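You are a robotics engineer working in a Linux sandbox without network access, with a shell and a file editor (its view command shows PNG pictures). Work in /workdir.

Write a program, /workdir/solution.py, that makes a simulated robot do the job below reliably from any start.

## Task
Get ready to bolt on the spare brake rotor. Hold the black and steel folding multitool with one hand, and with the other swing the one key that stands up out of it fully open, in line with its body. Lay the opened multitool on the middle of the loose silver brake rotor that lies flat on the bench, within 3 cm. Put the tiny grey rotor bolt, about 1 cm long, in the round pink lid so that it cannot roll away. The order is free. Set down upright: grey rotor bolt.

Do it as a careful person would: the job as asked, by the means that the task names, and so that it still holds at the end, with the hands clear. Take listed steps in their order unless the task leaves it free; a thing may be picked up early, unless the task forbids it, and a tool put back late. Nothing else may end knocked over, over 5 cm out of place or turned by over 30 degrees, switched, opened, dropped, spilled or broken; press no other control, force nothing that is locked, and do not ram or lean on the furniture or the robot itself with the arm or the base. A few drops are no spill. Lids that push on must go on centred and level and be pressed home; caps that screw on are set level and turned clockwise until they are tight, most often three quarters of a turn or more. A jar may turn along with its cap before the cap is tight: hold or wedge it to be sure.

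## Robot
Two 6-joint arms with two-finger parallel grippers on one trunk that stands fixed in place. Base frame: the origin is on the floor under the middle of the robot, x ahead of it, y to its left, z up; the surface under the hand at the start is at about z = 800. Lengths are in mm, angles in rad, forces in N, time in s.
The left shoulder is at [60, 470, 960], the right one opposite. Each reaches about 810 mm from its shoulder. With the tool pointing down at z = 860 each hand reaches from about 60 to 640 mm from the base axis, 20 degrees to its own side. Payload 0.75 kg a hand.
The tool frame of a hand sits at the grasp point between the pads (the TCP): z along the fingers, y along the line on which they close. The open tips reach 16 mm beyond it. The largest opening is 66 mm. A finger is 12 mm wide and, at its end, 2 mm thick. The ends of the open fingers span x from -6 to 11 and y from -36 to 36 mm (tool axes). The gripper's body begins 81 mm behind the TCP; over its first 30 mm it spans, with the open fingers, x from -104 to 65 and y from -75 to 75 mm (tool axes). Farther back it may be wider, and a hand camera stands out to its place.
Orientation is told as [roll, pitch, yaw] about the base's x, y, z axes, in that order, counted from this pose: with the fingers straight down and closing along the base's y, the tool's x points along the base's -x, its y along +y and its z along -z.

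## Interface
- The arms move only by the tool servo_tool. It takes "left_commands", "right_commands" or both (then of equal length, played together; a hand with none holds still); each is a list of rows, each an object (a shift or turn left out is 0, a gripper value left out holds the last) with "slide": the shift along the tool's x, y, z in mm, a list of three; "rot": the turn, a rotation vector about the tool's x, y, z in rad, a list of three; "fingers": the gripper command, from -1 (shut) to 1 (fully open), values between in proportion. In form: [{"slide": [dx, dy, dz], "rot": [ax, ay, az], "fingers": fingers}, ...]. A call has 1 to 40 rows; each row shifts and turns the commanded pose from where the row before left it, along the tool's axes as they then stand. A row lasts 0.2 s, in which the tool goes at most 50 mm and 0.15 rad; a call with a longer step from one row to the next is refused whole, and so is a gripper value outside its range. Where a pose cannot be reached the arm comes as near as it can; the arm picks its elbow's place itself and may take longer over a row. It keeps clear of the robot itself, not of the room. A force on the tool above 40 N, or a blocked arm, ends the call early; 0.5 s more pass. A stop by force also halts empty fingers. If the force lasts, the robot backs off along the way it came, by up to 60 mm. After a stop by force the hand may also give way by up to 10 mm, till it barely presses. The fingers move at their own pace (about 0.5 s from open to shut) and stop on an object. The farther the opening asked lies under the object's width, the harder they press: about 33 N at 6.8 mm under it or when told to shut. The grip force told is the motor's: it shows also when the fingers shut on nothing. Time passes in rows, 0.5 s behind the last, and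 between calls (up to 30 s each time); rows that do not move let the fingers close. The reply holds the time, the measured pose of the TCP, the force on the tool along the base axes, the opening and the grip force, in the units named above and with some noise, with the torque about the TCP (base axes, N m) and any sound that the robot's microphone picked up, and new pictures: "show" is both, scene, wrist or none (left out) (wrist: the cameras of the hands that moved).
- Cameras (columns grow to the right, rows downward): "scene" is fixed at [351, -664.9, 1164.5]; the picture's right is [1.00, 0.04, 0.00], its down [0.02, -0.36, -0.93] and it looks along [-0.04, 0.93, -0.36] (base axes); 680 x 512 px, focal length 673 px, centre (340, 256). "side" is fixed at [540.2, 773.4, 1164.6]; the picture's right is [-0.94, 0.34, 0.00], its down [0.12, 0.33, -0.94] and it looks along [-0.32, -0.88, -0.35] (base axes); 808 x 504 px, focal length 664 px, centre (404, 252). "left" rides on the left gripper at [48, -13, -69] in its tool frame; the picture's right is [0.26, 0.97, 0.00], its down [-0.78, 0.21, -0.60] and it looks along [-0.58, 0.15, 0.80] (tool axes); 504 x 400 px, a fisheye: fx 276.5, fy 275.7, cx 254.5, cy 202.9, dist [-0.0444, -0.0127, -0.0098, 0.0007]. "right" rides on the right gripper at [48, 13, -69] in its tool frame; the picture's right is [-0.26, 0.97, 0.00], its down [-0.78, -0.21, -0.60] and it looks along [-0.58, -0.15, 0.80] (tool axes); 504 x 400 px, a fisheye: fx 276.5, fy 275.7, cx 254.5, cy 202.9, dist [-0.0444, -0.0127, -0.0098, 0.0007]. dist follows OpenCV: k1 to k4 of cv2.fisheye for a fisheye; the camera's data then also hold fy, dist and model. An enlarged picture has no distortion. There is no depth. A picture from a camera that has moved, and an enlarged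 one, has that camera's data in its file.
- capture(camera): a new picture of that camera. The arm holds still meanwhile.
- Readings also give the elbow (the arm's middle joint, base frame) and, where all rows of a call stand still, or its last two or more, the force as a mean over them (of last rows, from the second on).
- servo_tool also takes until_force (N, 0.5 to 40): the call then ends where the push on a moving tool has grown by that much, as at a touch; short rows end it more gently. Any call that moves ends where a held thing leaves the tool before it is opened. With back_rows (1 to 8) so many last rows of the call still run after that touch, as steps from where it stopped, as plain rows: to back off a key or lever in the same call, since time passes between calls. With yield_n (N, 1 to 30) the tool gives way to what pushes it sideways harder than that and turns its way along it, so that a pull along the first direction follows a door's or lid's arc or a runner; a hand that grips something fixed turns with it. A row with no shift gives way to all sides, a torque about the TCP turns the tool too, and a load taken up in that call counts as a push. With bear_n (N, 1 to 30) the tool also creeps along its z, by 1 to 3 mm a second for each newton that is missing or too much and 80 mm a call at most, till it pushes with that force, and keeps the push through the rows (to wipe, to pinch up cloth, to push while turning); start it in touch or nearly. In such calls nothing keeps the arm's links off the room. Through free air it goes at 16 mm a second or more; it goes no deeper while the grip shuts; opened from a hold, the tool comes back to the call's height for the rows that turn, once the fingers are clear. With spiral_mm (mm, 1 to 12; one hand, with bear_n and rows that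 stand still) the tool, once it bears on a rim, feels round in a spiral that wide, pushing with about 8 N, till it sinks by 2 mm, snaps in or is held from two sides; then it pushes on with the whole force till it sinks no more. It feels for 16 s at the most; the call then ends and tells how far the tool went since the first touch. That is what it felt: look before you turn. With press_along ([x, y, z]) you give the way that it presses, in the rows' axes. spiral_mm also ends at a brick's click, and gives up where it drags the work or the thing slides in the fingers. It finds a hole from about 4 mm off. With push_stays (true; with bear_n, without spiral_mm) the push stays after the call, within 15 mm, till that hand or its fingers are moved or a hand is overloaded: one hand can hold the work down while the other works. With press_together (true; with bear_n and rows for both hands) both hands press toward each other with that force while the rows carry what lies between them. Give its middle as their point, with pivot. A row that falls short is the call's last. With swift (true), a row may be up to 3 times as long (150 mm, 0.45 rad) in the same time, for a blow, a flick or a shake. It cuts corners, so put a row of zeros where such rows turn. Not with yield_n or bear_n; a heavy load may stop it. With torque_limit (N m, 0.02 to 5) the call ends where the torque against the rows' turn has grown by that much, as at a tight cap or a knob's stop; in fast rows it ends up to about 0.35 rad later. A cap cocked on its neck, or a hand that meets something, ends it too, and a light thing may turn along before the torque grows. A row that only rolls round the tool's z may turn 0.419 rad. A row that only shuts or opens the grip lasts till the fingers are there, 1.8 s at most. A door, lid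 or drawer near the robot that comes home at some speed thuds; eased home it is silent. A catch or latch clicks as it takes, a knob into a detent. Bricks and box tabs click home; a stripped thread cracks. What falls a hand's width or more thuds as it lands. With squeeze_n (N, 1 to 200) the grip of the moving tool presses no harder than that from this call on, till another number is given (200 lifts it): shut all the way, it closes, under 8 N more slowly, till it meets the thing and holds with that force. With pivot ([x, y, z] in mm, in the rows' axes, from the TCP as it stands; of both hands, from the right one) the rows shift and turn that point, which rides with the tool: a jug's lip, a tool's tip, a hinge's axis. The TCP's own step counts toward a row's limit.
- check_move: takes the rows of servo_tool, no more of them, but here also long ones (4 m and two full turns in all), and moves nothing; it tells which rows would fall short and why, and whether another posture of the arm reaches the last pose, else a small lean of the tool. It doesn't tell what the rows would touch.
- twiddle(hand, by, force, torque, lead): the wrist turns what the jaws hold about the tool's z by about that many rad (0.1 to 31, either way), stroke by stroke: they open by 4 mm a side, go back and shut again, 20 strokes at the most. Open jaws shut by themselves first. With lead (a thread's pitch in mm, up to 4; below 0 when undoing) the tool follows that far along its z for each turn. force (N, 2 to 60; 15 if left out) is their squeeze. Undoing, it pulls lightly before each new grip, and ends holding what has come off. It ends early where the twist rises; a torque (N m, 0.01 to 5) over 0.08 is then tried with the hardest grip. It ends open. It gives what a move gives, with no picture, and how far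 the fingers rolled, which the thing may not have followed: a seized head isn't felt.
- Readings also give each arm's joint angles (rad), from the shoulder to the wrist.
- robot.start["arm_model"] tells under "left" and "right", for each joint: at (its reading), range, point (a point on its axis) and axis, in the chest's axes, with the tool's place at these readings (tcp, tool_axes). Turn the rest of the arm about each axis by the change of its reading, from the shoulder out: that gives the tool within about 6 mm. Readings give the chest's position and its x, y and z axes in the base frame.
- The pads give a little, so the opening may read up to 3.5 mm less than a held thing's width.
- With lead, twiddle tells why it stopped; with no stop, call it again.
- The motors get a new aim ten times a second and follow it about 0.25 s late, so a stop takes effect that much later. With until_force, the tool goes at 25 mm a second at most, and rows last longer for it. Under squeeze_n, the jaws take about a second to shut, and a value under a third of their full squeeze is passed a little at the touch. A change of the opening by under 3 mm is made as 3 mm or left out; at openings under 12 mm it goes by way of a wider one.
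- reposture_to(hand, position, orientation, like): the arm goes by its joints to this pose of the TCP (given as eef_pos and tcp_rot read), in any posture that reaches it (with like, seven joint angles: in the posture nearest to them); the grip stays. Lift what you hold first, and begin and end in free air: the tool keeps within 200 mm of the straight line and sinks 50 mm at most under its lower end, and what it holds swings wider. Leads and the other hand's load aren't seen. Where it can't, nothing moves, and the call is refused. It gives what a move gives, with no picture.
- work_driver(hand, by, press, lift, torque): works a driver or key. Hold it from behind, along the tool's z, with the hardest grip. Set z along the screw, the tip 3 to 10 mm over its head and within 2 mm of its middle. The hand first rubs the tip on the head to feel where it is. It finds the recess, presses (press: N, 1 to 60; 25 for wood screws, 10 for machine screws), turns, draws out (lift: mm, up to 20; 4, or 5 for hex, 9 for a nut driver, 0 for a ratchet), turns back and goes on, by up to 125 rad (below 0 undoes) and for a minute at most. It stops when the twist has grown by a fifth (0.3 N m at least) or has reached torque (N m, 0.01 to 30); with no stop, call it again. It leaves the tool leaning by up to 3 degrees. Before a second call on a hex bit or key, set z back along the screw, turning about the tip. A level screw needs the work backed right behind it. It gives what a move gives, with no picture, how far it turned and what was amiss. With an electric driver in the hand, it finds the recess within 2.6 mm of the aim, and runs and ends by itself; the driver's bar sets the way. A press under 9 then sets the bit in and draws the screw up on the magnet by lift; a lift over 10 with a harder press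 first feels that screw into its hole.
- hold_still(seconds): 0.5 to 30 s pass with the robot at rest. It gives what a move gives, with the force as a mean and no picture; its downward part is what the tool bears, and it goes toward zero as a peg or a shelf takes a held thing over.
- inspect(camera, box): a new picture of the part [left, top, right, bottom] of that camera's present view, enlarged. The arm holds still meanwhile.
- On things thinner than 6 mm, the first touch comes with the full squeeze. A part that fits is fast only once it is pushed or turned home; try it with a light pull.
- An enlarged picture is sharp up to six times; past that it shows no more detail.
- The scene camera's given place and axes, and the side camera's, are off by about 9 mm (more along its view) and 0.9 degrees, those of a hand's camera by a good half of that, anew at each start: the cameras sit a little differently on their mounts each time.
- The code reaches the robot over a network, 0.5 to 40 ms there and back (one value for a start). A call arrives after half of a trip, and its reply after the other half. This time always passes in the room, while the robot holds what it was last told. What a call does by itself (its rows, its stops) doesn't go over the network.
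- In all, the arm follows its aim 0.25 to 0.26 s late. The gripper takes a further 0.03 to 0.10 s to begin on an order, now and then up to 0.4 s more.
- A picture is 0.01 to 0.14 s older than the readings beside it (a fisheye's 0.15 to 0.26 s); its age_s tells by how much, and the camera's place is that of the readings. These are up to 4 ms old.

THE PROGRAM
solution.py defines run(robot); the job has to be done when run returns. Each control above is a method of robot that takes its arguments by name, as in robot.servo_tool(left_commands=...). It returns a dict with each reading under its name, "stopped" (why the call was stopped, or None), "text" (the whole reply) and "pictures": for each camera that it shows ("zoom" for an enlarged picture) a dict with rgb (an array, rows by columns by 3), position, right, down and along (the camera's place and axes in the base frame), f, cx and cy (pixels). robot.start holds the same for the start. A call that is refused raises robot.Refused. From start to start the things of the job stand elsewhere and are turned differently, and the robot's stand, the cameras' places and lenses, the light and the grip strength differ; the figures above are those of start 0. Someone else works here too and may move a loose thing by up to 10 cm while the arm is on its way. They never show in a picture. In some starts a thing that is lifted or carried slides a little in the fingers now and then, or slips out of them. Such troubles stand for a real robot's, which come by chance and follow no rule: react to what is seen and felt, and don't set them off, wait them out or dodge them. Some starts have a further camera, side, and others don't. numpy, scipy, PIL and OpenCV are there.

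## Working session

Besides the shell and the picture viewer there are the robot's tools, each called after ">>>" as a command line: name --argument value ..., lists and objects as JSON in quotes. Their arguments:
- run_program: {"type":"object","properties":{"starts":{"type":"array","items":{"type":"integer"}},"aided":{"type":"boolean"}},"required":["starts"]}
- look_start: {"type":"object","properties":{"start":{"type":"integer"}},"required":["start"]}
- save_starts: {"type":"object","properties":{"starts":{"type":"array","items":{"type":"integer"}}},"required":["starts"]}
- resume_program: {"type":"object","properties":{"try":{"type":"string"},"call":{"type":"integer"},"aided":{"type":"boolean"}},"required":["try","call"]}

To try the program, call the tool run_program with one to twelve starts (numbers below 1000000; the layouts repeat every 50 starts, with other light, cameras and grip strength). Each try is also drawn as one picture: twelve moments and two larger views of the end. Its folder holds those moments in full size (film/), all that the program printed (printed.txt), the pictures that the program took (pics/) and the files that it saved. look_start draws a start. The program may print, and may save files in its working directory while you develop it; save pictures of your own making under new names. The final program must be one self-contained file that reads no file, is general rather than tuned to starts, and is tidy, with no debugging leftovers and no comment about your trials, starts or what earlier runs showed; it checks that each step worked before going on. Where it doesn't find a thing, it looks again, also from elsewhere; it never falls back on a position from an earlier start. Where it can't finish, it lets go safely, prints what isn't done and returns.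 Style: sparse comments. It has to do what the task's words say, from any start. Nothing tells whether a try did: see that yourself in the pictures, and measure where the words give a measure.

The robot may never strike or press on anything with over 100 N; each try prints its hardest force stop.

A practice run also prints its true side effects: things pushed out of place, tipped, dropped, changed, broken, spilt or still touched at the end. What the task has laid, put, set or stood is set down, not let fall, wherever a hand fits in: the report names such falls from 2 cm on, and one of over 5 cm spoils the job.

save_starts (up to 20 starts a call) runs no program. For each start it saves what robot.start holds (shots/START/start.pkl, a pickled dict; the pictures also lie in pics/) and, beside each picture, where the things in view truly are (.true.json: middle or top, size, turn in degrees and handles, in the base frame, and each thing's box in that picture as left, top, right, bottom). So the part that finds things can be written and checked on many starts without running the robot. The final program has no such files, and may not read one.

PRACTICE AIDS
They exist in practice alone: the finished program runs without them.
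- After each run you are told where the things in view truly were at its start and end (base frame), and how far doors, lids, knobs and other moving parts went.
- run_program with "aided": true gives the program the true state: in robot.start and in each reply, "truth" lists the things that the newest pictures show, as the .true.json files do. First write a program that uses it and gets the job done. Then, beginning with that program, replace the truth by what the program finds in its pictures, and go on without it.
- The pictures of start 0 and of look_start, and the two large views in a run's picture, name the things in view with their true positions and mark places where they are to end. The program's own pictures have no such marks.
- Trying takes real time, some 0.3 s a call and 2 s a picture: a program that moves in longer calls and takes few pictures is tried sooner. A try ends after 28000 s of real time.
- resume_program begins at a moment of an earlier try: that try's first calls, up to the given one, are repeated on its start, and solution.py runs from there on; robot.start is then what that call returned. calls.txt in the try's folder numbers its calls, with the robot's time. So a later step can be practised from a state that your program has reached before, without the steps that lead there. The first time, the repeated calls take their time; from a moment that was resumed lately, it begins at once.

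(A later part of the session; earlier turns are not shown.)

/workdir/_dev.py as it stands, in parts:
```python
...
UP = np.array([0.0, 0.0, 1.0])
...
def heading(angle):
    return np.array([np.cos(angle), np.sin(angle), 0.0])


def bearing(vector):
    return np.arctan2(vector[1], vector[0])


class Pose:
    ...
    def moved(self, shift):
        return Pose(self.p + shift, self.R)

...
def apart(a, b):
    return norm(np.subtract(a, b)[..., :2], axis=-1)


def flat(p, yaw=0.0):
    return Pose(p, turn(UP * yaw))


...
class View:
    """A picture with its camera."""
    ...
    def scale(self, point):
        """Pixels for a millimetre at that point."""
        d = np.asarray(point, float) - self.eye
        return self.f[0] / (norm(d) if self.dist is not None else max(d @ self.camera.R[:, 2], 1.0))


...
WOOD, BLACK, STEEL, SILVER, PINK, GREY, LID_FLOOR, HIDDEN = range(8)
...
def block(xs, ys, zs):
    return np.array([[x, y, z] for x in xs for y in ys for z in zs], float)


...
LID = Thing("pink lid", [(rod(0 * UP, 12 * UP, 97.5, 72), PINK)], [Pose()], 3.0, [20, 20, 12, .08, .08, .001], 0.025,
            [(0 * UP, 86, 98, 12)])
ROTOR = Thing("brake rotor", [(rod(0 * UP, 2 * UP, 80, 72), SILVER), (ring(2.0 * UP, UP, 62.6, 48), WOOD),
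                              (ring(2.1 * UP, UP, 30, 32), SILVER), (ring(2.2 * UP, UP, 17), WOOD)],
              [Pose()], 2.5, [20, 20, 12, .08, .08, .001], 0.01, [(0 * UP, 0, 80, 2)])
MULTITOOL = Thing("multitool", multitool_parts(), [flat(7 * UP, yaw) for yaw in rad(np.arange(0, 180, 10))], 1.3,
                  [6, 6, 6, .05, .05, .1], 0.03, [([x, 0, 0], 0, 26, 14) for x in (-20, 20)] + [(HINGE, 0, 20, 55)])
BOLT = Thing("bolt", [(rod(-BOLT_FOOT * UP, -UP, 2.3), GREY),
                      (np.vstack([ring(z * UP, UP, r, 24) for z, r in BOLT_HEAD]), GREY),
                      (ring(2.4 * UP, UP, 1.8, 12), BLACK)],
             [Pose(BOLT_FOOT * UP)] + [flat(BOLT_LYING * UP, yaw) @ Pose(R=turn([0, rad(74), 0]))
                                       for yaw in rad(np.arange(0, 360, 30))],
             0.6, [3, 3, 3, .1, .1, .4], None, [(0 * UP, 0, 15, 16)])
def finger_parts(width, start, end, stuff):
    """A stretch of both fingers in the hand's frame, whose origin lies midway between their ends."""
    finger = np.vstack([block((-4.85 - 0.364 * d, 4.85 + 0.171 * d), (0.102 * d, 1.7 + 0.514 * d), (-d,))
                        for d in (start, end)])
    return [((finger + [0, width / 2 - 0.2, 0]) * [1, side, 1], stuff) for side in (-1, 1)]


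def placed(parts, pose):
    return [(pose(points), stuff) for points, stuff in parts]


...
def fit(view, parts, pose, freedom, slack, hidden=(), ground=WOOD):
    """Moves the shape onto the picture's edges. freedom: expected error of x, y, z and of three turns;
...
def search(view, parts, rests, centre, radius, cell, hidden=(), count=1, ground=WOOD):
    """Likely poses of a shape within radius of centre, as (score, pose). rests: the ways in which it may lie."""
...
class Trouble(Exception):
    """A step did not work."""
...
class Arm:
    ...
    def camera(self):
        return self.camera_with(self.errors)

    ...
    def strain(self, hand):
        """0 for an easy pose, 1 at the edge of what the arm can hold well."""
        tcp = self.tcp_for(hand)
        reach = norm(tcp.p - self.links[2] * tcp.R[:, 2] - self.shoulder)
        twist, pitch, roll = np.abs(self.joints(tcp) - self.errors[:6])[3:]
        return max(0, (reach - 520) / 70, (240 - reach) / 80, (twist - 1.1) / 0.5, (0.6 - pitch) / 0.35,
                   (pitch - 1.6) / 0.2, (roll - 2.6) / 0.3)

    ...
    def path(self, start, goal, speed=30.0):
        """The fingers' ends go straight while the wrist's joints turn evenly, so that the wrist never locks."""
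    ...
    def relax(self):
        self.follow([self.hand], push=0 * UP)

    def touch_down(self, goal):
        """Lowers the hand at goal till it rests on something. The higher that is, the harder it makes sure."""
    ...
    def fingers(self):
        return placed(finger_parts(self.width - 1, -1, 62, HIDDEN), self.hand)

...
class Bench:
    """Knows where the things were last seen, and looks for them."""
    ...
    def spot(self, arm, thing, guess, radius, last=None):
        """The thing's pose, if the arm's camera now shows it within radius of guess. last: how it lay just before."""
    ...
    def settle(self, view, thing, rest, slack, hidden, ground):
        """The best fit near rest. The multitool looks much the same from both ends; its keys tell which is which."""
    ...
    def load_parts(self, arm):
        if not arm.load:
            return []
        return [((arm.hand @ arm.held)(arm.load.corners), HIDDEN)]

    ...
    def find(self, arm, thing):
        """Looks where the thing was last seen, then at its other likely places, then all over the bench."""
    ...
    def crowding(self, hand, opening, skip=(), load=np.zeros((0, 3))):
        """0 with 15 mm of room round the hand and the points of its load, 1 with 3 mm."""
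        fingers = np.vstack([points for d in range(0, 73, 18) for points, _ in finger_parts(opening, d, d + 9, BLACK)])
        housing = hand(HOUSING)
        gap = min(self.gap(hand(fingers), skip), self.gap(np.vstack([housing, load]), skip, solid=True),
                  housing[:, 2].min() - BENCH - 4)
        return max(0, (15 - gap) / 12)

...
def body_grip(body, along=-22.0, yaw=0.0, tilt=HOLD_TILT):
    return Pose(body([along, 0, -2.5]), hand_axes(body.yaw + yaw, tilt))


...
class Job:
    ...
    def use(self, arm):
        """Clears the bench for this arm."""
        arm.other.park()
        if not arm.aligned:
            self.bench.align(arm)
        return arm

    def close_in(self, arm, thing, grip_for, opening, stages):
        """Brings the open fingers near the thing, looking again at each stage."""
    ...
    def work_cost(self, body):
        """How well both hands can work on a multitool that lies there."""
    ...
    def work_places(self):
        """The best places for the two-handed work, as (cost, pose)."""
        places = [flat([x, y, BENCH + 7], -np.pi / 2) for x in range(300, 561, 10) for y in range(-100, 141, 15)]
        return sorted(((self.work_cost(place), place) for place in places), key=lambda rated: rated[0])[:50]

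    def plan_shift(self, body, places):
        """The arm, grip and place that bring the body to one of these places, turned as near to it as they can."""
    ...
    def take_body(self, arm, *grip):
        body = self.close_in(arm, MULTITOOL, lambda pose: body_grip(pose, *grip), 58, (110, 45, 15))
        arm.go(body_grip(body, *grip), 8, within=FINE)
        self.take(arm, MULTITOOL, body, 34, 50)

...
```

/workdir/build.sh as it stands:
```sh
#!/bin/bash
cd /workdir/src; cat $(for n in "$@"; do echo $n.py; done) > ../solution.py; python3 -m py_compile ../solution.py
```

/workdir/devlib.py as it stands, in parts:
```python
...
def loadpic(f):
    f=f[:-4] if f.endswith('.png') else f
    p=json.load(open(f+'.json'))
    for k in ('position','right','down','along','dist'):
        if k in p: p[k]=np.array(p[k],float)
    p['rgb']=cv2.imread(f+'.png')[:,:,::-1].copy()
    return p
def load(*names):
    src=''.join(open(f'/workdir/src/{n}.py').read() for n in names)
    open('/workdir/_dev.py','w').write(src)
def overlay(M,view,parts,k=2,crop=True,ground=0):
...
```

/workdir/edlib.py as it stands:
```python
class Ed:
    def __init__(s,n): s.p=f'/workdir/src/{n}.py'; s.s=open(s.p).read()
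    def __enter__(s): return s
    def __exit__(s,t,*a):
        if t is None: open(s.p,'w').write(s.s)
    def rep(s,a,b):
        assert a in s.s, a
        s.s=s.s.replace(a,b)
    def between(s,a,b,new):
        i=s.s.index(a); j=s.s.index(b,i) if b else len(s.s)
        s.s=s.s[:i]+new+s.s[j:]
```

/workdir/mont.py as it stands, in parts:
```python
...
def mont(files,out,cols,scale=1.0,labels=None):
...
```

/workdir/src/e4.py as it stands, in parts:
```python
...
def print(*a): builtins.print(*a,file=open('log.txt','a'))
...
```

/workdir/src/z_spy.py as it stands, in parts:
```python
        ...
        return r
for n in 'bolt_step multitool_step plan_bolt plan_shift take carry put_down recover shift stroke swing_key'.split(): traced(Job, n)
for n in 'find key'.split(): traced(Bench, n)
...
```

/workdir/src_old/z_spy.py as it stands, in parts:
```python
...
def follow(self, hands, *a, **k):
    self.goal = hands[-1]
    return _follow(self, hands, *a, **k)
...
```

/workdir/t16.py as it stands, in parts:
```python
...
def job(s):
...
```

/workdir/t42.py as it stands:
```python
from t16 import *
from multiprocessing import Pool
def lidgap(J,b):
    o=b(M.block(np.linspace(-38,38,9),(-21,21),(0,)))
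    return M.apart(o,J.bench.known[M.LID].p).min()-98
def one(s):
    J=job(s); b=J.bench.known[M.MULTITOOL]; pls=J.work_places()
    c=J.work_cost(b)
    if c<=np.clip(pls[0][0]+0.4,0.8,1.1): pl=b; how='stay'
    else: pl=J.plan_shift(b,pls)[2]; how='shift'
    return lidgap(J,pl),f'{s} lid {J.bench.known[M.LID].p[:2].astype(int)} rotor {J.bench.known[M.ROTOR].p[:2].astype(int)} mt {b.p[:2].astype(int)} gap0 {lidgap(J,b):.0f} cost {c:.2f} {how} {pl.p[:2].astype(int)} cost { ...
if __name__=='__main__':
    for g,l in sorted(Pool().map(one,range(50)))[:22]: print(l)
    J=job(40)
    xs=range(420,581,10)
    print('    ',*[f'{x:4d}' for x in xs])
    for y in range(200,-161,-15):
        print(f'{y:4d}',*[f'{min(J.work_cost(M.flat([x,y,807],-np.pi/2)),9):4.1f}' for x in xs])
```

View /workdir/runs/044_start219/film.png

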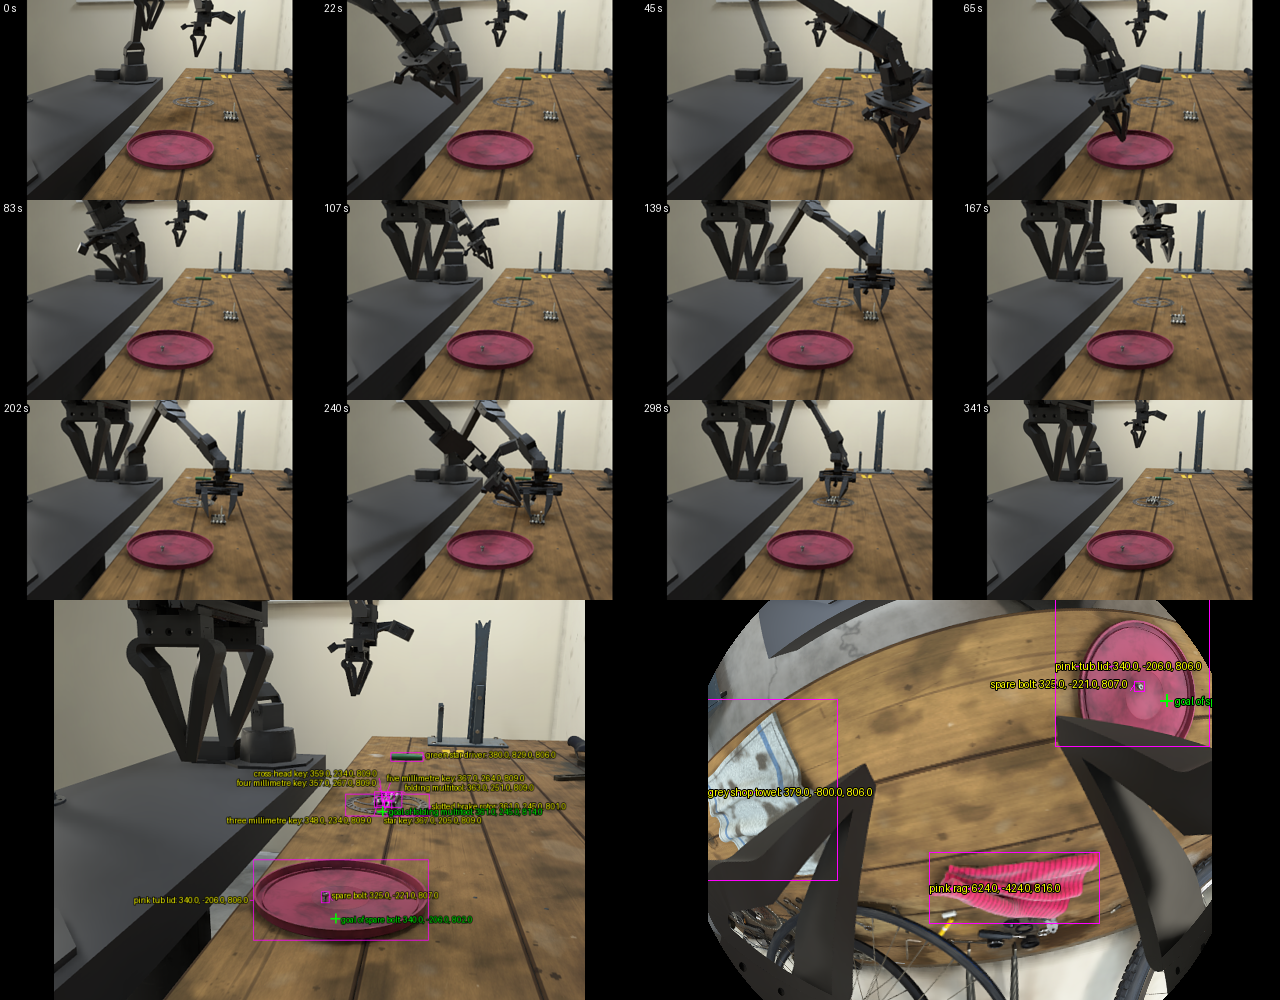

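```bash
cd /workdir && sed -n 1,292p src/b_view.py
```

```text
# ---------------------------------------------------------------- pictures

class View:
    """A picture with its camera."""

    def __init__(self, data, camera=None):
        self.rgb = data["rgb"]
        self.h, self.w = self.rgb.shape[:2]
        self.camera = camera or Pose(data["position"], np.transpose([data["right"], data["down"], data["along"]]))
        self.f = np.array([data["f"], data.get("fy", data["f"])], float)
        self.centre = np.array([data["cx"], data["cy"]], float) - 0.5
        self.dist = data["dist"] if data.get("model") == "fisheye" else None
        r, g, b = np.moveaxis(np.log(self.rgb.astype(np.float32) + 8), -1, 0)
        self.tones = np.dstack([(r + g + b) / 3, b - r, r + b - 2 * g])  # light, grey, pink
        self.smooth = cv2.GaussianBlur(self.tones, (0, 0), 0.8)

    @property
    def eye(self):
        return self.camera.p

    def project(self, points):
        c = (np.asarray(points, float) - self.eye) @ self.camera.R
        if self.dist is None:
            return self.centre + self.f * c[..., :2] / np.maximum(c[..., 2:], 1.0)
        r = np.maximum(norm(c[..., :2], axis=-1, keepdims=True), 1e-9)
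        angle = np.minimum(np.arctan2(r, c[..., 2:]), 1.3)
        bent = angle * (1 + sum(k * angle ** (2 * i + 2) for i, k in enumerate(self.dist)))
        return self.centre + self.f * c[..., :2] * bent / r

    def ray(self, pixel):
        d = (np.asarray(pixel, float) - self.centre) / self.f
        if self.dist is not None:
            d = cv2.fisheye.undistortPoints(d.reshape(1, 1, 2), np.eye(3), np.array(self.dist, float)).ravel()
        return self.camera.R @ unit(np.append(d, 1.0))

    def inside(self, pixels, margin=2):
        u, v = pixels[..., 0], pixels[..., 1]
        ok = (u > margin) & (v > margin) & (u < self.w - 1 - margin) & (v < self.h - 1 - margin)
        if self.dist is not None:
            ok &= norm((pixels - self.centre) / self.f, axis=-1) < 0.9
        return ok

    def scale(self, point):
        """Pixels for a millimetre at that point."""
        d = np.asarray(point, float) - self.eye
        return self.f[0] / (norm(d) if self.dist is not None else max(d @ self.camera.R[:, 2], 1.0))


def sample(image, pixels, mode=cv2.INTER_LINEAR):
    pixels = np.asarray(pixels, np.float32)
    grid = pixels.reshape(len(pixels), -1, 2)
    out = cv2.remap(image, grid, None, mode, borderMode=cv2.BORDER_REPLICATE)
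    return out.reshape(pixels.shape[:-1] + image.shape[2:])


# ---------------------------------------------------------------- shapes, as lists of convex parts

WOOD, BLACK, STEEL, SILVER, PINK, GREY, LID_FLOOR, HIDDEN = range(8)
# Against the wood. The lid's floor stands out less from steel than its pink would say, since steel mirrors it.
TONES = np.array([[0, 0, 0], [-0.8, 0.55, 0.1], [0.3, 0.45, 0.05], [0, 0.55, 0.1], [-0.2, 0.15, 1.1],
                  [-0.3, 0.35, 0.08], [0.33, 0.25, 0.43], [0, 0, 0]], np.float32)
TONE_WEIGHT = np.array([1.0, 2.5, 1.5], np.float32)


def ring(centre, axis, radius, n=20):
    axis = unit(axis)
    u = unit(np.cross(axis, UP if abs(axis[2]) < 0.9 else [1.0, 0, 0]))
    a = np.linspace(0, 2 * np.pi, n, endpoint=False)[:, None]
    return np.asarray(centre, float) + radius * (np.cos(a) * u + np.sin(a) * np.cross(axis, u))


def rod(a, b, radius, n=20):
    axis = np.subtract(b, a)
    return np.vstack([ring(a, axis, radius, n), ring(b, axis, radius, n)])


def block(xs, ys, zs):
    return np.array([[x, y, z] for x in xs for y in ys for z in zs], float)


# The multitool's frame: x toward the hinge of the standing key, z up, origin in the middle of the body.
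HINGE = np.array([31.0, 8.1, 0.0])
KEY_LENGTH = 50.0


def key_way(angle):
    return np.array([-np.cos(angle), 0.0, np.sin(angle)])


def multitool_parts():
    parts = []
    for side in (-1, 1):
        ys = (side * 16.6, side * 19.5)
        parts += [(block((x, x + 13.5), ys, (-5.8, 5.8)), BLACK) for x in np.arange(-27, 27, 13.5)]
        for x in (-31, 31):
            parts.append((rod([x, ys[0], 0], [x, ys[1], 0], 7.0), BLACK))
            parts.append((rod([x, ys[1], 0], [x, side * 20.9, 0], 4.2), STEEL))
    for slot, radius in enumerate((1.65, 2.2, 2.25, 2.75, None, 1.35)):
        y, x = 5.4 * slot - 13.5, -31 if slot % 2 else 31
        parts.append((rod([x, y - 2.3, 0], [x, y + 2.3, 0], 5.9), STEEL))
        parts.append((rod([-x, y - 2.5, 0], [-x, y + 2.5, 0], 4.0), BLACK))
        if radius:
            ends = np.sign(x) * np.linspace(25, -18, 4)
            parts += [(rod([a, y, 0], [b, y, 0], radius, 8), STEEL) for a, b in zip(ends, ends[1:])]
    return parts


BOLT_FOOT, BOLT_LYING = 8.6, 4.3  # the height of its head's middle
BOLT_HEAD = ((-1.4, 3.6), (-0.8, 4.3), (0.0, 4.5), (1.0, 4.2), (1.8, 3.5), (2.3, 2.6))


class Thing:
    """rests: how it may lie on the bench. cell: the grain of a search. freedom: the error that a search leaves.
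    wobble: the error of its tilt as a picture tells it.
    bulk: what the hands keep off, as rings of (middle, inner radius, outer radius, height)."""

    def __init__(self, name, parts, rests, cell, freedom, wobble, bulk):
        self.name, self.parts, self.rests, self.cell = name, parts, rests, cell
        self.freedom, self.wobble, self.bulk = freedom, wobble, bulk
        self.corners = np.vstack([points for points, _ in parts])
        self.radius = norm(self.corners, axis=1).max()


LID = Thing("pink lid", [(rod(0 * UP, 12 * UP, 97.5, 72), PINK)], [Pose()], 3.0, [20, 20, 12, .08, .08, .001], 0.025,
            [(0 * UP, 86, 98, 12)])
ROTOR = Thing("brake rotor", [(rod(0 * UP, 2 * UP, 80, 72), SILVER), (ring(2.0 * UP, UP, 62.6, 48), WOOD),
                              (ring(2.1 * UP, UP, 30, 32), SILVER), (ring(2.2 * UP, UP, 17), WOOD)],
              [Pose()], 2.5, [20, 20, 12, .08, .08, .001], 0.01, [(0 * UP, 0, 80, 2)])
MULTITOOL = Thing("multitool", multitool_parts(), [flat(7 * UP, yaw) for yaw in rad(np.arange(0, 180, 10))], 1.3,
                  [6, 6, 6, .05, .05, .1], 0.03, [([x, 0, 0], 0, 26, 14) for x in (-20, 20)] + [(HINGE, 0, 20, 55)])
BOLT = Thing("bolt", [(rod(-BOLT_FOOT * UP, -UP, 2.3), GREY),
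                      (np.vstack([ring(z * UP, UP, r, 24) for z, r in BOLT_HEAD]), GREY),
                      (ring(2.4 * UP, UP, 1.8, 12), BLACK)],
             [Pose(BOLT_FOOT * UP)] + [flat(BOLT_LYING * UP, yaw) @ Pose(R=turn([0, rad(74), 0]))
                                       for yaw in rad(np.arange(0, 360, 30))],
             0.6, [3, 3, 3, .1, .1, .4], None, [(0 * UP, 0, 15, 16)])


def finger_parts(width, start, end, stuff):
    """A stretch of both fingers in the hand's frame, whose origin lies midway between their ends."""
    finger = np.vstack([block((-4.85 - 0.364 * d, 4.85 + 0.171 * d), (0.102 * d, 1.7 + 0.514 * d), (-d,))
                        for d in (start, end)])
    return [((finger + [0, width / 2 - 0.2, 0]) * [1, side, 1], stuff) for side in (-1, 1)]


def placed(parts, pose):
    return [(pose(points), stuff) for points, stuff in parts]


def paint(parts, eye, project, shape):
    """Index of the nearest part at each pixel (-1: none), and each part's outline."""
    index = np.full(shape, -1, np.int16)
    hulls = {}
    for i in np.argsort([-norm(points.mean(0) - eye) for points, _ in parts]):
        pixels = np.clip(project(parts[i][0]), -3000, 3000)
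        hulls[i] = cv2.convexHull(pixels.astype(np.float32), returnPoints=False).ravel()
        cv2.fillConvexPoly(index, np.round(pixels[hulls[i]] * 8).astype(np.int32), int(i), shift=3)
    return index, hulls


def edges(view, parts, ground=WOOD, spacing=3.0):
    """Visible borders between unlike stuffs: points in space, outward normals in the picture, tone steps."""
    index, hulls = paint(parts, view.eye, view.project, (view.h, view.w))
    stuffs = np.array([stuff for _, stuff in parts] + [ground])
    points, ahead, owner = [], [], []
    for i, hull in hulls.items():
        loop = parts[i][0][np.append(hull, hull[0])]
        run = np.append(0, np.cumsum(norm(np.diff(view.project(loop), axis=0), axis=1)))
        if stuffs[i] == HIDDEN or not spacing < run[-1] < 20000:
            continue
        at = np.arange(spacing / 2, run[-1], spacing)
        points.append(np.stack([np.interp(at, run, c) for c in loop.T], -1))
        ahead.append(np.stack([np.interp(at + 0.2, run, c) for c in loop.T], -1))
        owner.append(np.full(len(at), i))
    if not points:
        return np.zeros((0, 3)), np.zeros((0, 2)), np.zeros((0, 3))
    points, owner = np.vstack(points), np.concatenate(owner)
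    pixels = view.project(points)
    along = view.project(np.vstack(ahead)) - pixels
    normals = along[:, ::-1] * [1, -1] / np.maximum(norm(along, axis=1, keepdims=True), 1e-9)
    inner = sample(index, pixels - normals, cv2.INTER_NEAREST)
    outer = stuffs[sample(index, pixels + 2.5 * normals, cv2.INTER_NEAREST)]
    keep = view.inside(pixels, 4) & (inner == owner) & (outer != stuffs[owner]) & (outer != HIDDEN)
    return points[keep], normals[keep], (TONES[outer] - TONES[stuffs[owner]])[keep]


def match_edges(view, points, normals, steps, reach):
    """Offset of the best fitting tone step along each normal, and its strength (1: as expected)."""
    offsets = np.arange(-reach - 2, reach + 3)
    profile = sample(view.smooth, view.project(points)[:, None] + offsets[:, None] * normals[:, None])
    weights = steps * TONE_WEIGHT ** 2
    profile = np.einsum("nkc,nc->nk", profile, weights / np.sum(weights * steps, 1, keepdims=True))
    rise = profile[:, 2:] - profile[:, :-2]
    favour = np.exp(-0.5 * (offsets[2:-2] / (0.8 * reach)) ** 2)
    best = np.argmax(np.minimum(rise[:, 1:-1], 0.8) * favour + 0.01 * rise[:, 1:-1], 1) + 1
    a, b, c = (rise[np.arange(len(best)), best + k] for k in (-1, 0, 1))
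    fine = np.clip(0.5 * (c - a) / np.maximum(2 * b - a - c, 1e-3), -1, 1)
    return offsets[best + 1] + fine, 2 * b


def fit(view, parts, pose, freedom, slack, hidden=(), ground=WOOD):
    """Moves the shape onto the picture's edges. freedom: expected error of x, y, z and of three turns;
    slack: that error in pixels. Returns the pose and the share of its edges that were found."""
    first, freedom, share = pose, np.array(freedom, float), 0.0
    for reach in np.geomspace(np.clip(slack, 4, 30), 1.8, 7).round().astype(int):
        points, normals, steps = edges(view, placed(parts, pose) + list(hidden), ground)
        if len(points) < 12:
            return pose, 0.0
        offset, strength = match_edges(view, points, normals, steps, reach)
        arm, pixels = points - pose.p, view.project(points)
        moves = [*np.eye(3), *(np.cross(axis, arm) for axis in np.eye(3))]
        slope = np.stack([np.sum((view.project(points + 0.01 * m) - pixels) * normals, 1) for m in moves], 1) * 100
        gone = np.append(pose.p - first.p, turn_of(pose.R @ first.R.T))
        step = np.zeros(6)
        for spread in (reach, reach / 2, reach / 3, reach / 4):
            miss = offset - slope @ step
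            weight = np.clip(strength, 0, 1) / (1 + (miss / max(spread, 0.7)) ** 2) ** 2 / max(reach, 3)
            step = np.linalg.solve(slope.T @ (slope * weight[:, None]) + np.diag(freedom ** -2.0),
                                   slope.T @ (offset * weight) - gone / freedom ** 2)
        pose = Pose(pose.p + step[:3], turn(step[3:]) @ pose.R)
        share = np.mean((np.abs(offset - slope @ step) < 1.5) & (strength > 0.3))
    return pose, share


def search(view, parts, rests, centre, radius, cell, hidden=(), count=1, ground=WOOD):
    """Likely poses of a shape within radius of centre, as (score, pose). rests: the ways in which it may lie."""
    shapes = [placed(parts, rest.moved(centre)) for rest in rests]
    level = np.vstack([points for points, _ in shapes[0]])[:, 2].mean()

    def from_above(points):
        rays = points - view.eye
        return (view.eye + rays * (level - view.eye[2]) / rays[:, 2:] - centre)[:, :2] / cell

    outlines = [from_above(np.vstack([points for points, _ in shape])) for shape in shapes]
    rim = np.ceil(np.abs(np.vstack(outlines)).max(0)).astype(int) + 5
    span = rim + int(radius / cell)
    xs, ys = np.meshgrid(*(centre[k] + cell * np.arange(-span[k], span[k] + 1) for k in (0, 1)))
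    pixels = view.project(np.dstack([xs, ys, np.full(xs.shape, level)]))
    seen = view.inside(pixels)
    if hidden:
        seen &= sample(paint(hidden, view.eye, view.project, (view.h, view.w))[0], pixels, cv2.INTER_NEAREST) < 0
    if seen.sum() < 50:
        return []
    image = sample(cv2.GaussianBlur(view.tones, (0, 0), max(0.3, 0.3 * cell * view.scale(centre))), pixels)
    image = np.where(seen[..., None], image - np.median(image[seen], 0), 0).astype(np.float32)
    image = cv2.GaussianBlur(image * TONE_WEIGHT, (0, 0), 1.0)
    tones = TONES[[stuff for _, stuff in parts] + [ground]] * TONE_WEIGHT
    scores = []
    for shape, outline in zip(shapes, outlines):
        low, high = np.floor(outline.min(0)).astype(int) - 4, np.ceil(outline.max(0)).astype(int) + 4
        index, _ = paint(shape, view.eye, lambda points: from_above(points) - low, (high - low + 1)[::-1])
        pattern = cv2.GaussianBlur(tones[index], (0, 0), 1.0)
        (left, top), (right, bottom) = rim + low, 2 * span - rim + high + 1
        area = image[top:bottom, left:right]
        gain = cv2.matchTemplate(area, pattern, cv2.TM_CCOEFF) / np.sum((pattern - pattern.mean((0, 1))) ** 2)
        scores.append(np.clip(gain / 0.7, 0, 1) * cv2.matchTemplate(area, pattern, cv2.TM_CCOEFF_NORMED))
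    best, turned = np.max(scores, 0), np.argmax(scores, 0)
    found = []
    for _ in range(count):
        row, column = np.unravel_index(np.argmax(best), best.shape)
        shift = cell * (np.array([column, row]) - int(radius / cell))
        found.append((best[row, column], rests[turned[row, column]].moved(centre + np.append(shift, 0))))
        cv2.circle(best, (int(column), int(row)), int(rim.min()), 0, -1)
    return found


def levelled(pose):
    """The correction of the world that lays this pose flat on the bench."""
    lean = turn(np.cross(pose.R[:, 2], UP))
    return Pose(on_bench(pose.p) - lean @ pose.p, lean)


def key_angle(view, body):
    """How far the key is open, and how clearly its two flanks show."""
    angles = rad(np.arange(45, 188, 1.0))
    ways = np.array([key_way(angle) for angle in angles])[:, None]
    along = np.append(np.arange(12, KEY_LENGTH, 2.0), KEY_LENGTH + np.arange(3, 10, 2.0))
    axis = body(HINGE + along[:, None] * ways)
    across = np.cross(ways @ body.R.T, axis - view.eye)
    across /= norm(across, axis=-1, keepdims=True)
    offsets = np.arange(-3.6, 3.7, 0.4)
    pixels = view.project(axis[:, :, None] + offsets[:, None] * across[:, :, None])
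    profile = sample(view.smooth, pixels) * TONE_WEIGHT
    steps = norm(profile[:, :, 2:] - profile[:, :, :-2], axis=-1) * view.inside(pixels[:, :, 1:-1])
    flanks = np.minimum(np.minimum(steps[..., 1:6].max(-1), steps[..., -6:-1].max(-1)), 0.4) / 0.4
    core = profile[:, :, 6:13].mean(2) - np.median(view.smooth, (0, 1)) * TONE_WEIGHT
    flanks *= np.clip((core[..., 0] + core[..., 1] + 0.6) / 0.8, 0, 1)  # steel, not a dark groove in the wood
    score = flanks[:, along < KEY_LENGTH].mean(1) - 0.4 * flanks[:, along > KEY_LENGTH].mean(1)
    score = np.convolve(score, [0.25, 0.5, 0.25], "same")
    return angles[np.argmax(score)], score.max()
```

```bash
cd /workdir && cat > t44.py <<'E'
from vlib import *
D='runs/044_start240/pics/'
B=M.Bench.__new__(M.Bench); B.known={}; B.key_seen=False
ims=[]
for n in ['165_zoom','167_zoom','185_zoom','186_zoom','187_zoom','188_zoom','200_zoom','204_zoom','222_zoom']:
    v=M.View(loadpic(D+n))
    best=max((M.fit(v,M.LID.parts,M.Pose([405+dx,-30+dy,800+dz]),[20,20,12,.04,.04,.001],30) for dx in (-15,0,15) for dy in (-15,0,15) for dz in (-8,0,8)),key=lambda f:f[1])
    lid=best[0]
    mask=[(lid(M.LID.corners),M.HIDDEN)]
    out=[]
    for hs,hf in (([],[]),([],mask),(mask,mask)):
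        c=np.array([528,-10,lid.p[2]])
        found=[(s,r) for lift in (0,-4,4,-8,8) for s,r in M.search(v,M.MULTITOOL.parts,M.MULTITOOL.rests,c+lift*M.UP,30,1.3,hs,4)]
        s,r=max(found,key=lambda f:f[0])
        p,sh=B.settle(v,M.MULTITOOL,r,v.scale(r.p)*4,hf,M.WOOD)
        out.append(f'{s:.2f}/{sh:.2f} {p.p.round(0)} {np.degrees(p.yaw):.0f}')
    gap=M.apart(p(M.block(np.linspace(-38,38,9),(-21,21),(0,))),lid.p).min()-98
    print(n,'lid',lid.p.round(0),f'{best[1]:.2f}',' | '.join(out),f'gap {gap:.0f}')
    ims.append(cv2.resize(overlay(M,v,M.placed(M.MULTITOOL.parts,p)+mask,2,True),(400,300)))
mont(ims,'v/a.png',3)
E
python3 t44.py
```

```text
165_zoom lid [390. -45. 792.] 0.00 0.46/0.64 [543.  -9. 804.] -89 | 0.46/0.64 [543.  -9. 804.] -89 | 0.46/0.64 [543.  -9. 804.] -89 gap 34
167_zoom lid [390. -45. 792.] 0.00 0.45/0.67 [542. -10. 804.] -89 | 0.45/0.67 [542. -10. 804.] -89 | 0.45/0.67 [542. -10. 804.] -89 gap 34
185_zoom lid [390. -45. 792.] 0.00 0.23/0.28 [534.   6. 803.] -106 | 0.23/0.28 [534.   6. 803.] -106 | 0.23/0.28 [534.   6. 803.] -106 gap 17
186_zoom lid [390. -45. 792.] 0.00 0.22/0.22 [536.  12. 802.] -102 | 0.22/0.22 [536.  12. 802.] -102 | 0.22/0.22 [536.  12. 802.] -102 gap 22
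187_zoom lid [390. -45. 792.] 0.00 0.22/0.14 [540.   9. 805.] -106 | 0.22/0.14 [540.   9. 805.] -106 | 0.22/0.14 [540.   9. 805.] -106 gap 23
188_zoom lid [390. -45. 792.] 0.00 0.21/0.12 [532.   8. 808.] -108 | 0.21/0.12 [532.   8. 808.] -108 | 0.21/0.12 [532.   8. 808.] -108 gap 15
200_zoom lid [409. -21. 798.] 0.93 0.45/0.78 [524.  -8. 814.] -92 | 0.45/0.87 [524.  -8. 814.] -92 | 0.65/0.87 [524.  -8. 814.] -92 gap -4
204_zoom lid [390. -45. 792.] 0.00 0.37/0.75 [520. -19. 816.] -93 | 0.37/0.75 [520. -19. 816.] -93 | 0.37/0.75 [520. -19. 816.] -93 gap 10
222_zoom lid [403. -21. 777.] 0.93 0.50/0.85 [519.   1. 797.] -93 | 0.50/0.86 [519.   2. 797.] -93 | 0.65/0.86 [519.   2. 797.] -93 gap -4
```

View /workdir/v/a.png

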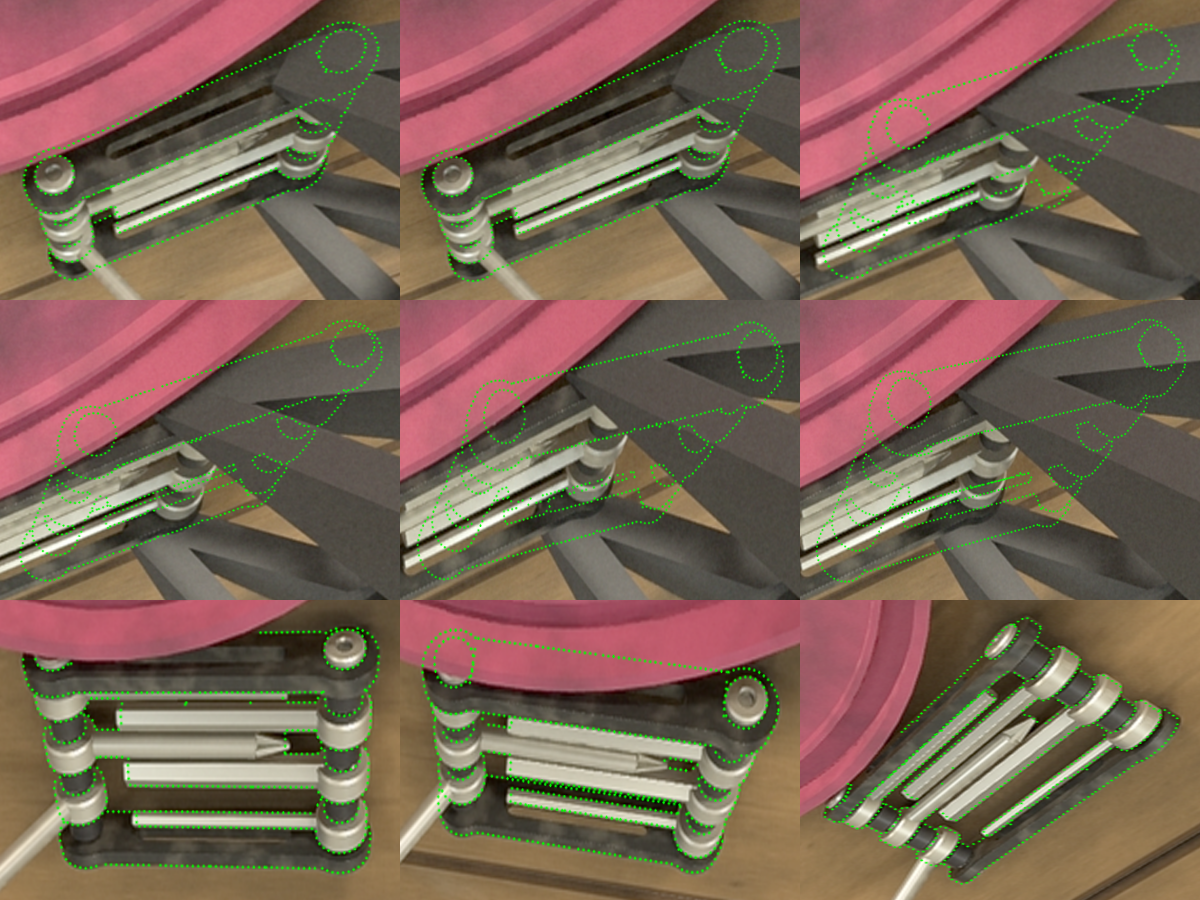

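```bash
cd /workdir && cat > t44.py <<'E'
from vlib import *
D='runs/044_start240/pics/'
B=M.Bench.__new__(M.Bench); B.known={}; B.key_seen=False
ims=[]
for n in ['165_zoom','167_zoom','185_zoom','186_zoom']:
    v=M.View(loadpic(D+n))
    body=M.flat([542,-10,804] if n<'18' else [533,-14,804],-np.pi/2)
    lid=M.Pose([542-131,-10-20,797])
    mask=[(lid(M.LID.corners),M.HIDDEN)]
    fing=M.placed(M.finger_parts(40,-1,62,M.HIDDEN),M.body_grip(body))
    print(n)
    for name,hs,hf,same in (('none',[],[],0),('same',[],[],1),('lid',mask,mask,0),('fing',fing,fing,0),('both',mask+fing,mask+fing,0),('lidsame',mask,mask,1),('fitonly same',[],mask,1)):
        c=np.append(body.p[:2]+[3,3],797)
        found=[(s,r) for lift in (0,-4,4) for s,r in M.search(v,M.MULTITOOL.parts,[M.flat(7*M.UP,-np.pi/2)] if same else M.MULTITOOL.rests,c+lift*M.UP,12 if same else 30,1.3,hs,4)]
        s,r=max(found,key=lambda f:f[0])
        p,sh=B.settle(v,M.MULTITOOL,r,v.scale(r.p)*4,hf,M.WOOD)
        print(f'   {name:14s} {s:.2f}/{sh:.2f} {p.p.round(1)} {np.degrees(p.yaw):.0f}')
        if name in('same','lid','both'):
            im=overlay(M,v,M.placed(M.MULTITOOL.parts,p)+[(a,M.PINK) for a,_ in hf],1,False); ims.append(cv2.resize(im,(400,400)))
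mont(ims[3:9],'v/a.png',3)
E
python3 t44.py
```

```text
165_zoom
   none           0.43/0.64 [542.6  -9.5 803.9] -89
   same           0.46/0.64 [542.6  -9.5 803.9] -89
   lid            0.50/0.68 [542.6  -9.5 803.9] -89
   fing           0.45/0.76 [542.7  -9.4 803.8] -89
   both           0.57/0.82 [542.6  -9.5 803.9] -89
   lidsame        0.46/0.68 [542.6  -9.5 803.9] -89
   fitonly same   0.46/0.68 [542.6  -9.5 803.9] -89
167_zoom
   none           0.43/0.67 [542.4  -9.9 803.7] -89
   same           0.45/0.67 [542.4  -9.9 803.7] -89
   lid            0.50/0.71 [542.4  -9.9 803.7] -89
   fing           0.45/0.78 [542.4  -9.9 803.7] -89
   both           0.56/0.84 [542.4  -9.9 803.7] -89
   lidsame        0.45/0.71 [542.4  -9.9 803.7] -89
   fitonly same   0.45/0.71 [542.4  -9.9 803.7] -89
185_zoom
   none           0.23/0.21 [532.7   9.2 803.8] -101
   same           0.21/0.53 [532.1 -18.2 802.9] -90
   lid            0.30/0.24 [531.    7.4 804.8] -103
   fing           0.29/0.61 [531.9 -18.2 803. ] -90
   both           0.42/0.80 [531.8 -18.2 803.1] -91
   lidsame        0.26/0.69 [531.9 -18.2 803. ] -90
   fitonly same   0.21/0.69 [532.1 -18.2 802.9] -90
186_zoom
   none           0.23/0.18 [523.7  11.3 811.1] -107
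   same           0.18/0.59 [533.1 -17.8 802.8] -90
   lid            0.27/0.26 [532.5   6.8 804.2] -103
   fing           0.32/0.69 [532.8 -17.9 803. ] -90
   both           0.44/0.85 [532.8 -17.9 803. ] -90
   lidsame        0.15/0.74 [532.8 -17.9 803. ] -91
   fitonly same   0.18/0.73 [532.9 -17.9 802.9] -90
```

View /workdir/v/a.png

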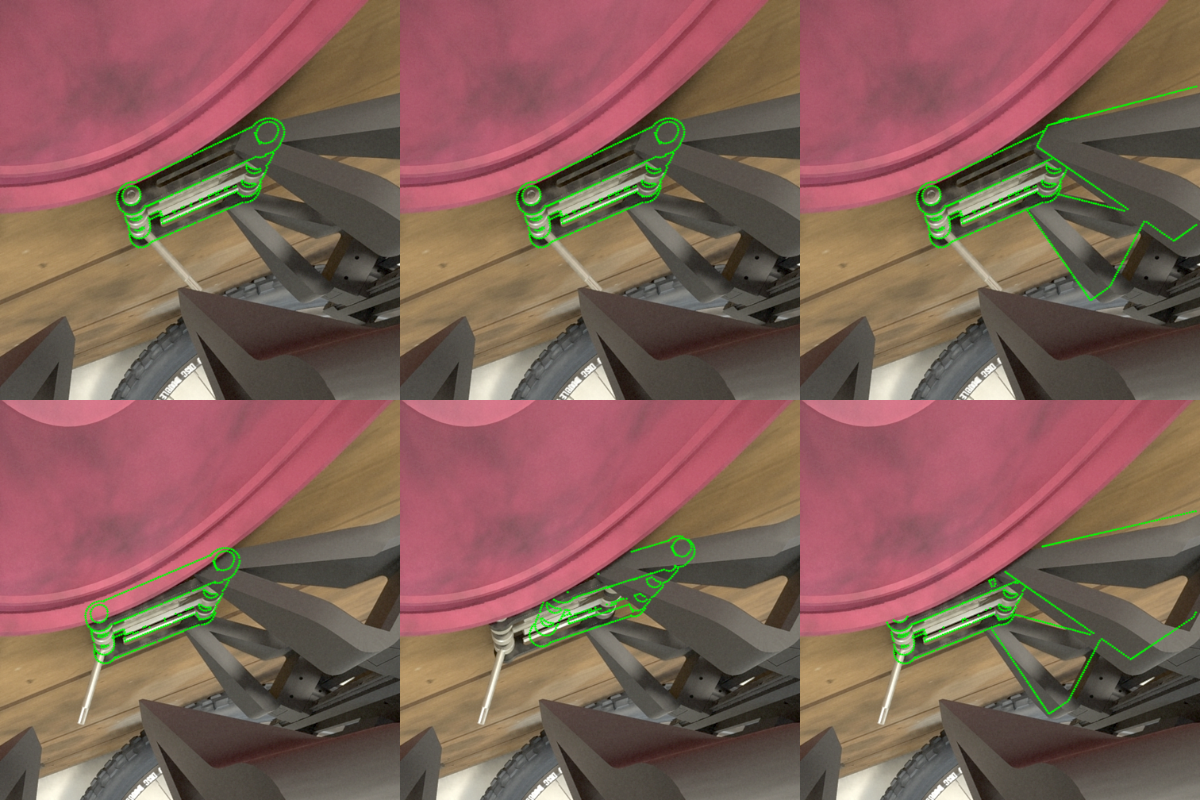

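```bash
cd /workdir && rm -rf src_bak44 && cp -r src src_bak44 && cat > e.py <<'E'
from edlib import Ed
with Ed('d_job') as e:
    e.rep("""np.append(guess[:2], height), arm.fingers() + self.load_parts(arm)""","""np.append(guess[:2], height), self.in_the_way(arm)""")
    e.rep("""    def load_parts(self, arm):
        if not arm.load:
            return []
        return [((arm.hand @ arm.held)(arm.load.corners), HIDDEN)]
""","""    def in_the_way(self, arm):
        \"\"\"What may hide things from the arm's camera. In two-handed work it looks low across the bench.\"\"\"
        parts = arm.fingers()
        if arm.load:
            parts.append(((arm.hand @ arm.held)(arm.load.corners), HIDDEN))
        if arm.other.load:
            parts += arm.other.fingers() + [(self.known[LID](LID.corners), HIDDEN)]
        return parts
""")
    e.rep("""block(np.linspace(-38, 38, 7), (-21, 21), (-7,)),""","""block(np.linspace(-38, 38, 7), (-33, 33), (-7,)),""")
    e.rep('''"""How well both hands can work on a multitool that lies there."""''','''"""How well both hands can work on a multitool that lies there, with room to yield at its sides."""''')
    e.rep("""        if min(costs) > 1.7:
            raise Trouble("the multitool is out of reach")
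""","")
    e.rep("""        arm, grip, place = self.plan_shift(body, places)
        self.take_body(self.use(arm), *grip)
""","""        arm, grip, place = self.plan_shift(body, places)
        hand = body_grip(body, *grip)
        if arm.strain(hand) > 1.7:
            raise Trouble("the multitool is out of reach")
        if self.bench.crowding(hand, 58, [MULTITOOL, ROTOR, BOLT]) > 0.8:
            return self.drag(self.use(arm), *grip)
        self.take_body(self.use(arm), *grip)
""")
    e.rep("""    def shift(self, body, places):""","""    def drag(self, arm, *grip):
        \"\"\"Makes room for a finger: slides the body off the lid's wall, with the fingers' ends pressed on its top.\"\"\"
        def on_top(pose):
            return body_grip(pose, *grip).moved(9 * UP)

        body, lid = self.close_in(arm, MULTITOOL, on_top, 26, (110, 45)), self.bench.known[LID].p
        way = heading(bearing(body.p - lid)) * np.sign(apart(body.p, lid) - LID.radius)
        arm.touch_down(on_top(body))
        arm.follow(arm.path(arm.hand, arm.hand.moved(22 * way), 4), push=5 * way - 8 * UP)
        arm.relax()

    def shift(self, body, places):""")
    e.rep("""            holder.follow([holder.hand] * 3, push=-14 * UP)
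""","""            brace = bench.known[MULTITOOL].R @ [-5 * np.sin(angle), 0, -14]
            holder.follow([holder.hand] * 3, push=brace)
""")
    e.rep("""        bench.find(arm, MULTITOOL)
        opened =""","""        body = bench.find(arm, MULTITOOL)
        if bench.troubles:  # the lid may have come into the way
            bench.spot(arm, LID, body.p, 150)
        opened =""")
E
python3 e.py && sed -i "s/recover shift stroke/recover shift drag stroke/" src/z_spy.py && grep -n load_parts src/*.py; ./build.sh a_geom b_view c_arm d_job z_spy && cat > t45.py <<'E'
from t16 import *
from t42 import lidgap
from multiprocessing import Pool
def one(s):
    J=job(s); b=J.bench.known[M.MULTITOOL]; pls=J.work_places()
    c=J.work_cost(b); arm,grip,pl=J.plan_shift(b,pls); h=M.body_grip(b,*grip)
    how='shift'
    if c<=np.clip(pls[0][0]+0.4,0.8,1.1): pl=b; how='stay'
    return lidgap(J,pl),how,J.bench.crowding(h,58,[M.MULTITOOL,M.ROTOR,M.BOLT]),arm.strain(h),f'{s} lid {J.bench.known[M.LID].p[:2].astype(int)} mt {b.p[:2].astype(int)} cost {c:.2f} {how} {pl.p[:2].astype(int)} cost {J.work_cost(pl):.2f} best {pls[0][0]:.2f} gap {lidgap(J,pl):.0f}'
if __name__=='__main__':
    r=Pool().map(one,range(50))
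    for g in sorted(r)[:16]: print(g[-1])
    print('stay',sum(g[1]=='stay' for g in r))
    print('crowd',sorted([(round(g[2],2),s) for s,g in enumerate(r)])[-5:]); print('strain',sorted([(round(g[3],2),s) for s,g in enumerate(r)])[-5:])
    print([g[-1] for g in r if ' 40 ' in ' '+g[-1][:3] or g[-1].startswith('5 ')])
E
python3 t45.py
```

```text
40 lid [405 -30] mt [572  18] cost 1.29 shift [540  20] cost 0.94 best 0.74 gap 17
15 lid [390 -94] mt [ 570 -142] cost 2.25 shift [510   5] cost 0.56 best 0.53 gap 18
5 lid [395 -47] mt [565  18] cost 1.21 shift [530  20] cost 0.83 best 0.74 gap 20
21 lid [ 391 -100] mt [569   2] cost 1.12 shift [510   5] cost 0.56 best 0.52 gap 21
29 lid [378 -46] mt [563 -10] cost 1.04 shift [520   5] cost 0.59 best 0.53 gap 24
28 lid [385 -17] mt [538 152] cost 2.32 shift [530   5] cost 0.70 best 0.65 gap 26
24 lid [355 -53] mt [531  43] cost 1.06 shift [500 -10] cost 0.29 best 0.29 gap 26
11 lid [337 -58] mt [485  63] cost 0.86 shift [480   5] cost 0.18 best 0.18 gap 27
6 lid [ 373 -114] mt [ 561 -158] cost 2.30 shift [500 -10] cost 0.29 best 0.29 gap 27
30 lid [334  -6] mt [511 162] cost 2.21 shift [480   5] cost 0.18 best 0.18 gap 27
42 lid [ 377 -110] mt [565 -50] cost 1.38 shift [510 -10] cost 0.41 best 0.31 gap 30
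13 lid [316 -74] mt [455  17] cost 0.15 stay [455  17] cost 0.15 best 0.15 gap 31
31 lid [329 -33] mt [530 101] cost 1.67 shift [480   5] cost 0.18 best 0.18 gap 32
2 lid [318 -65] mt [470 -66] cost 0.64 stay [470 -66] cost 0.64 best 0.16 gap 33
27 lid [337 -45] mt [522 -90] cost 1.24 shift [490 -10] cost 0.20 best 0.20 gap 34
32 lid [347  14] mt [527  50] cost 1.09 shift [500 -10] cost 0.30 best 0.30 gap 34
stay 9
crowd [(np.float64(0.13), 42), (np.float64(0.13), 43), (np.float64(0.13), 45), (np.float64(0.17), 2), (np.float64(0.17), 23)]
strain [(np.float64(0.3), 12), (np.float64(0.32), 14), (np.float64(0.36), 40), (np.float64(0.45), 21), (np.float64(0.48), 29)]
['5 lid [395 -47] mt [565  18] cost 1.21 shift [530  20] cost 0.83 best 0.74 gap 20', '40 lid [405 -30] mt [572  18] cost 1.29 shift [540  20] cost 0.94 best 0.74 gap 17']
```

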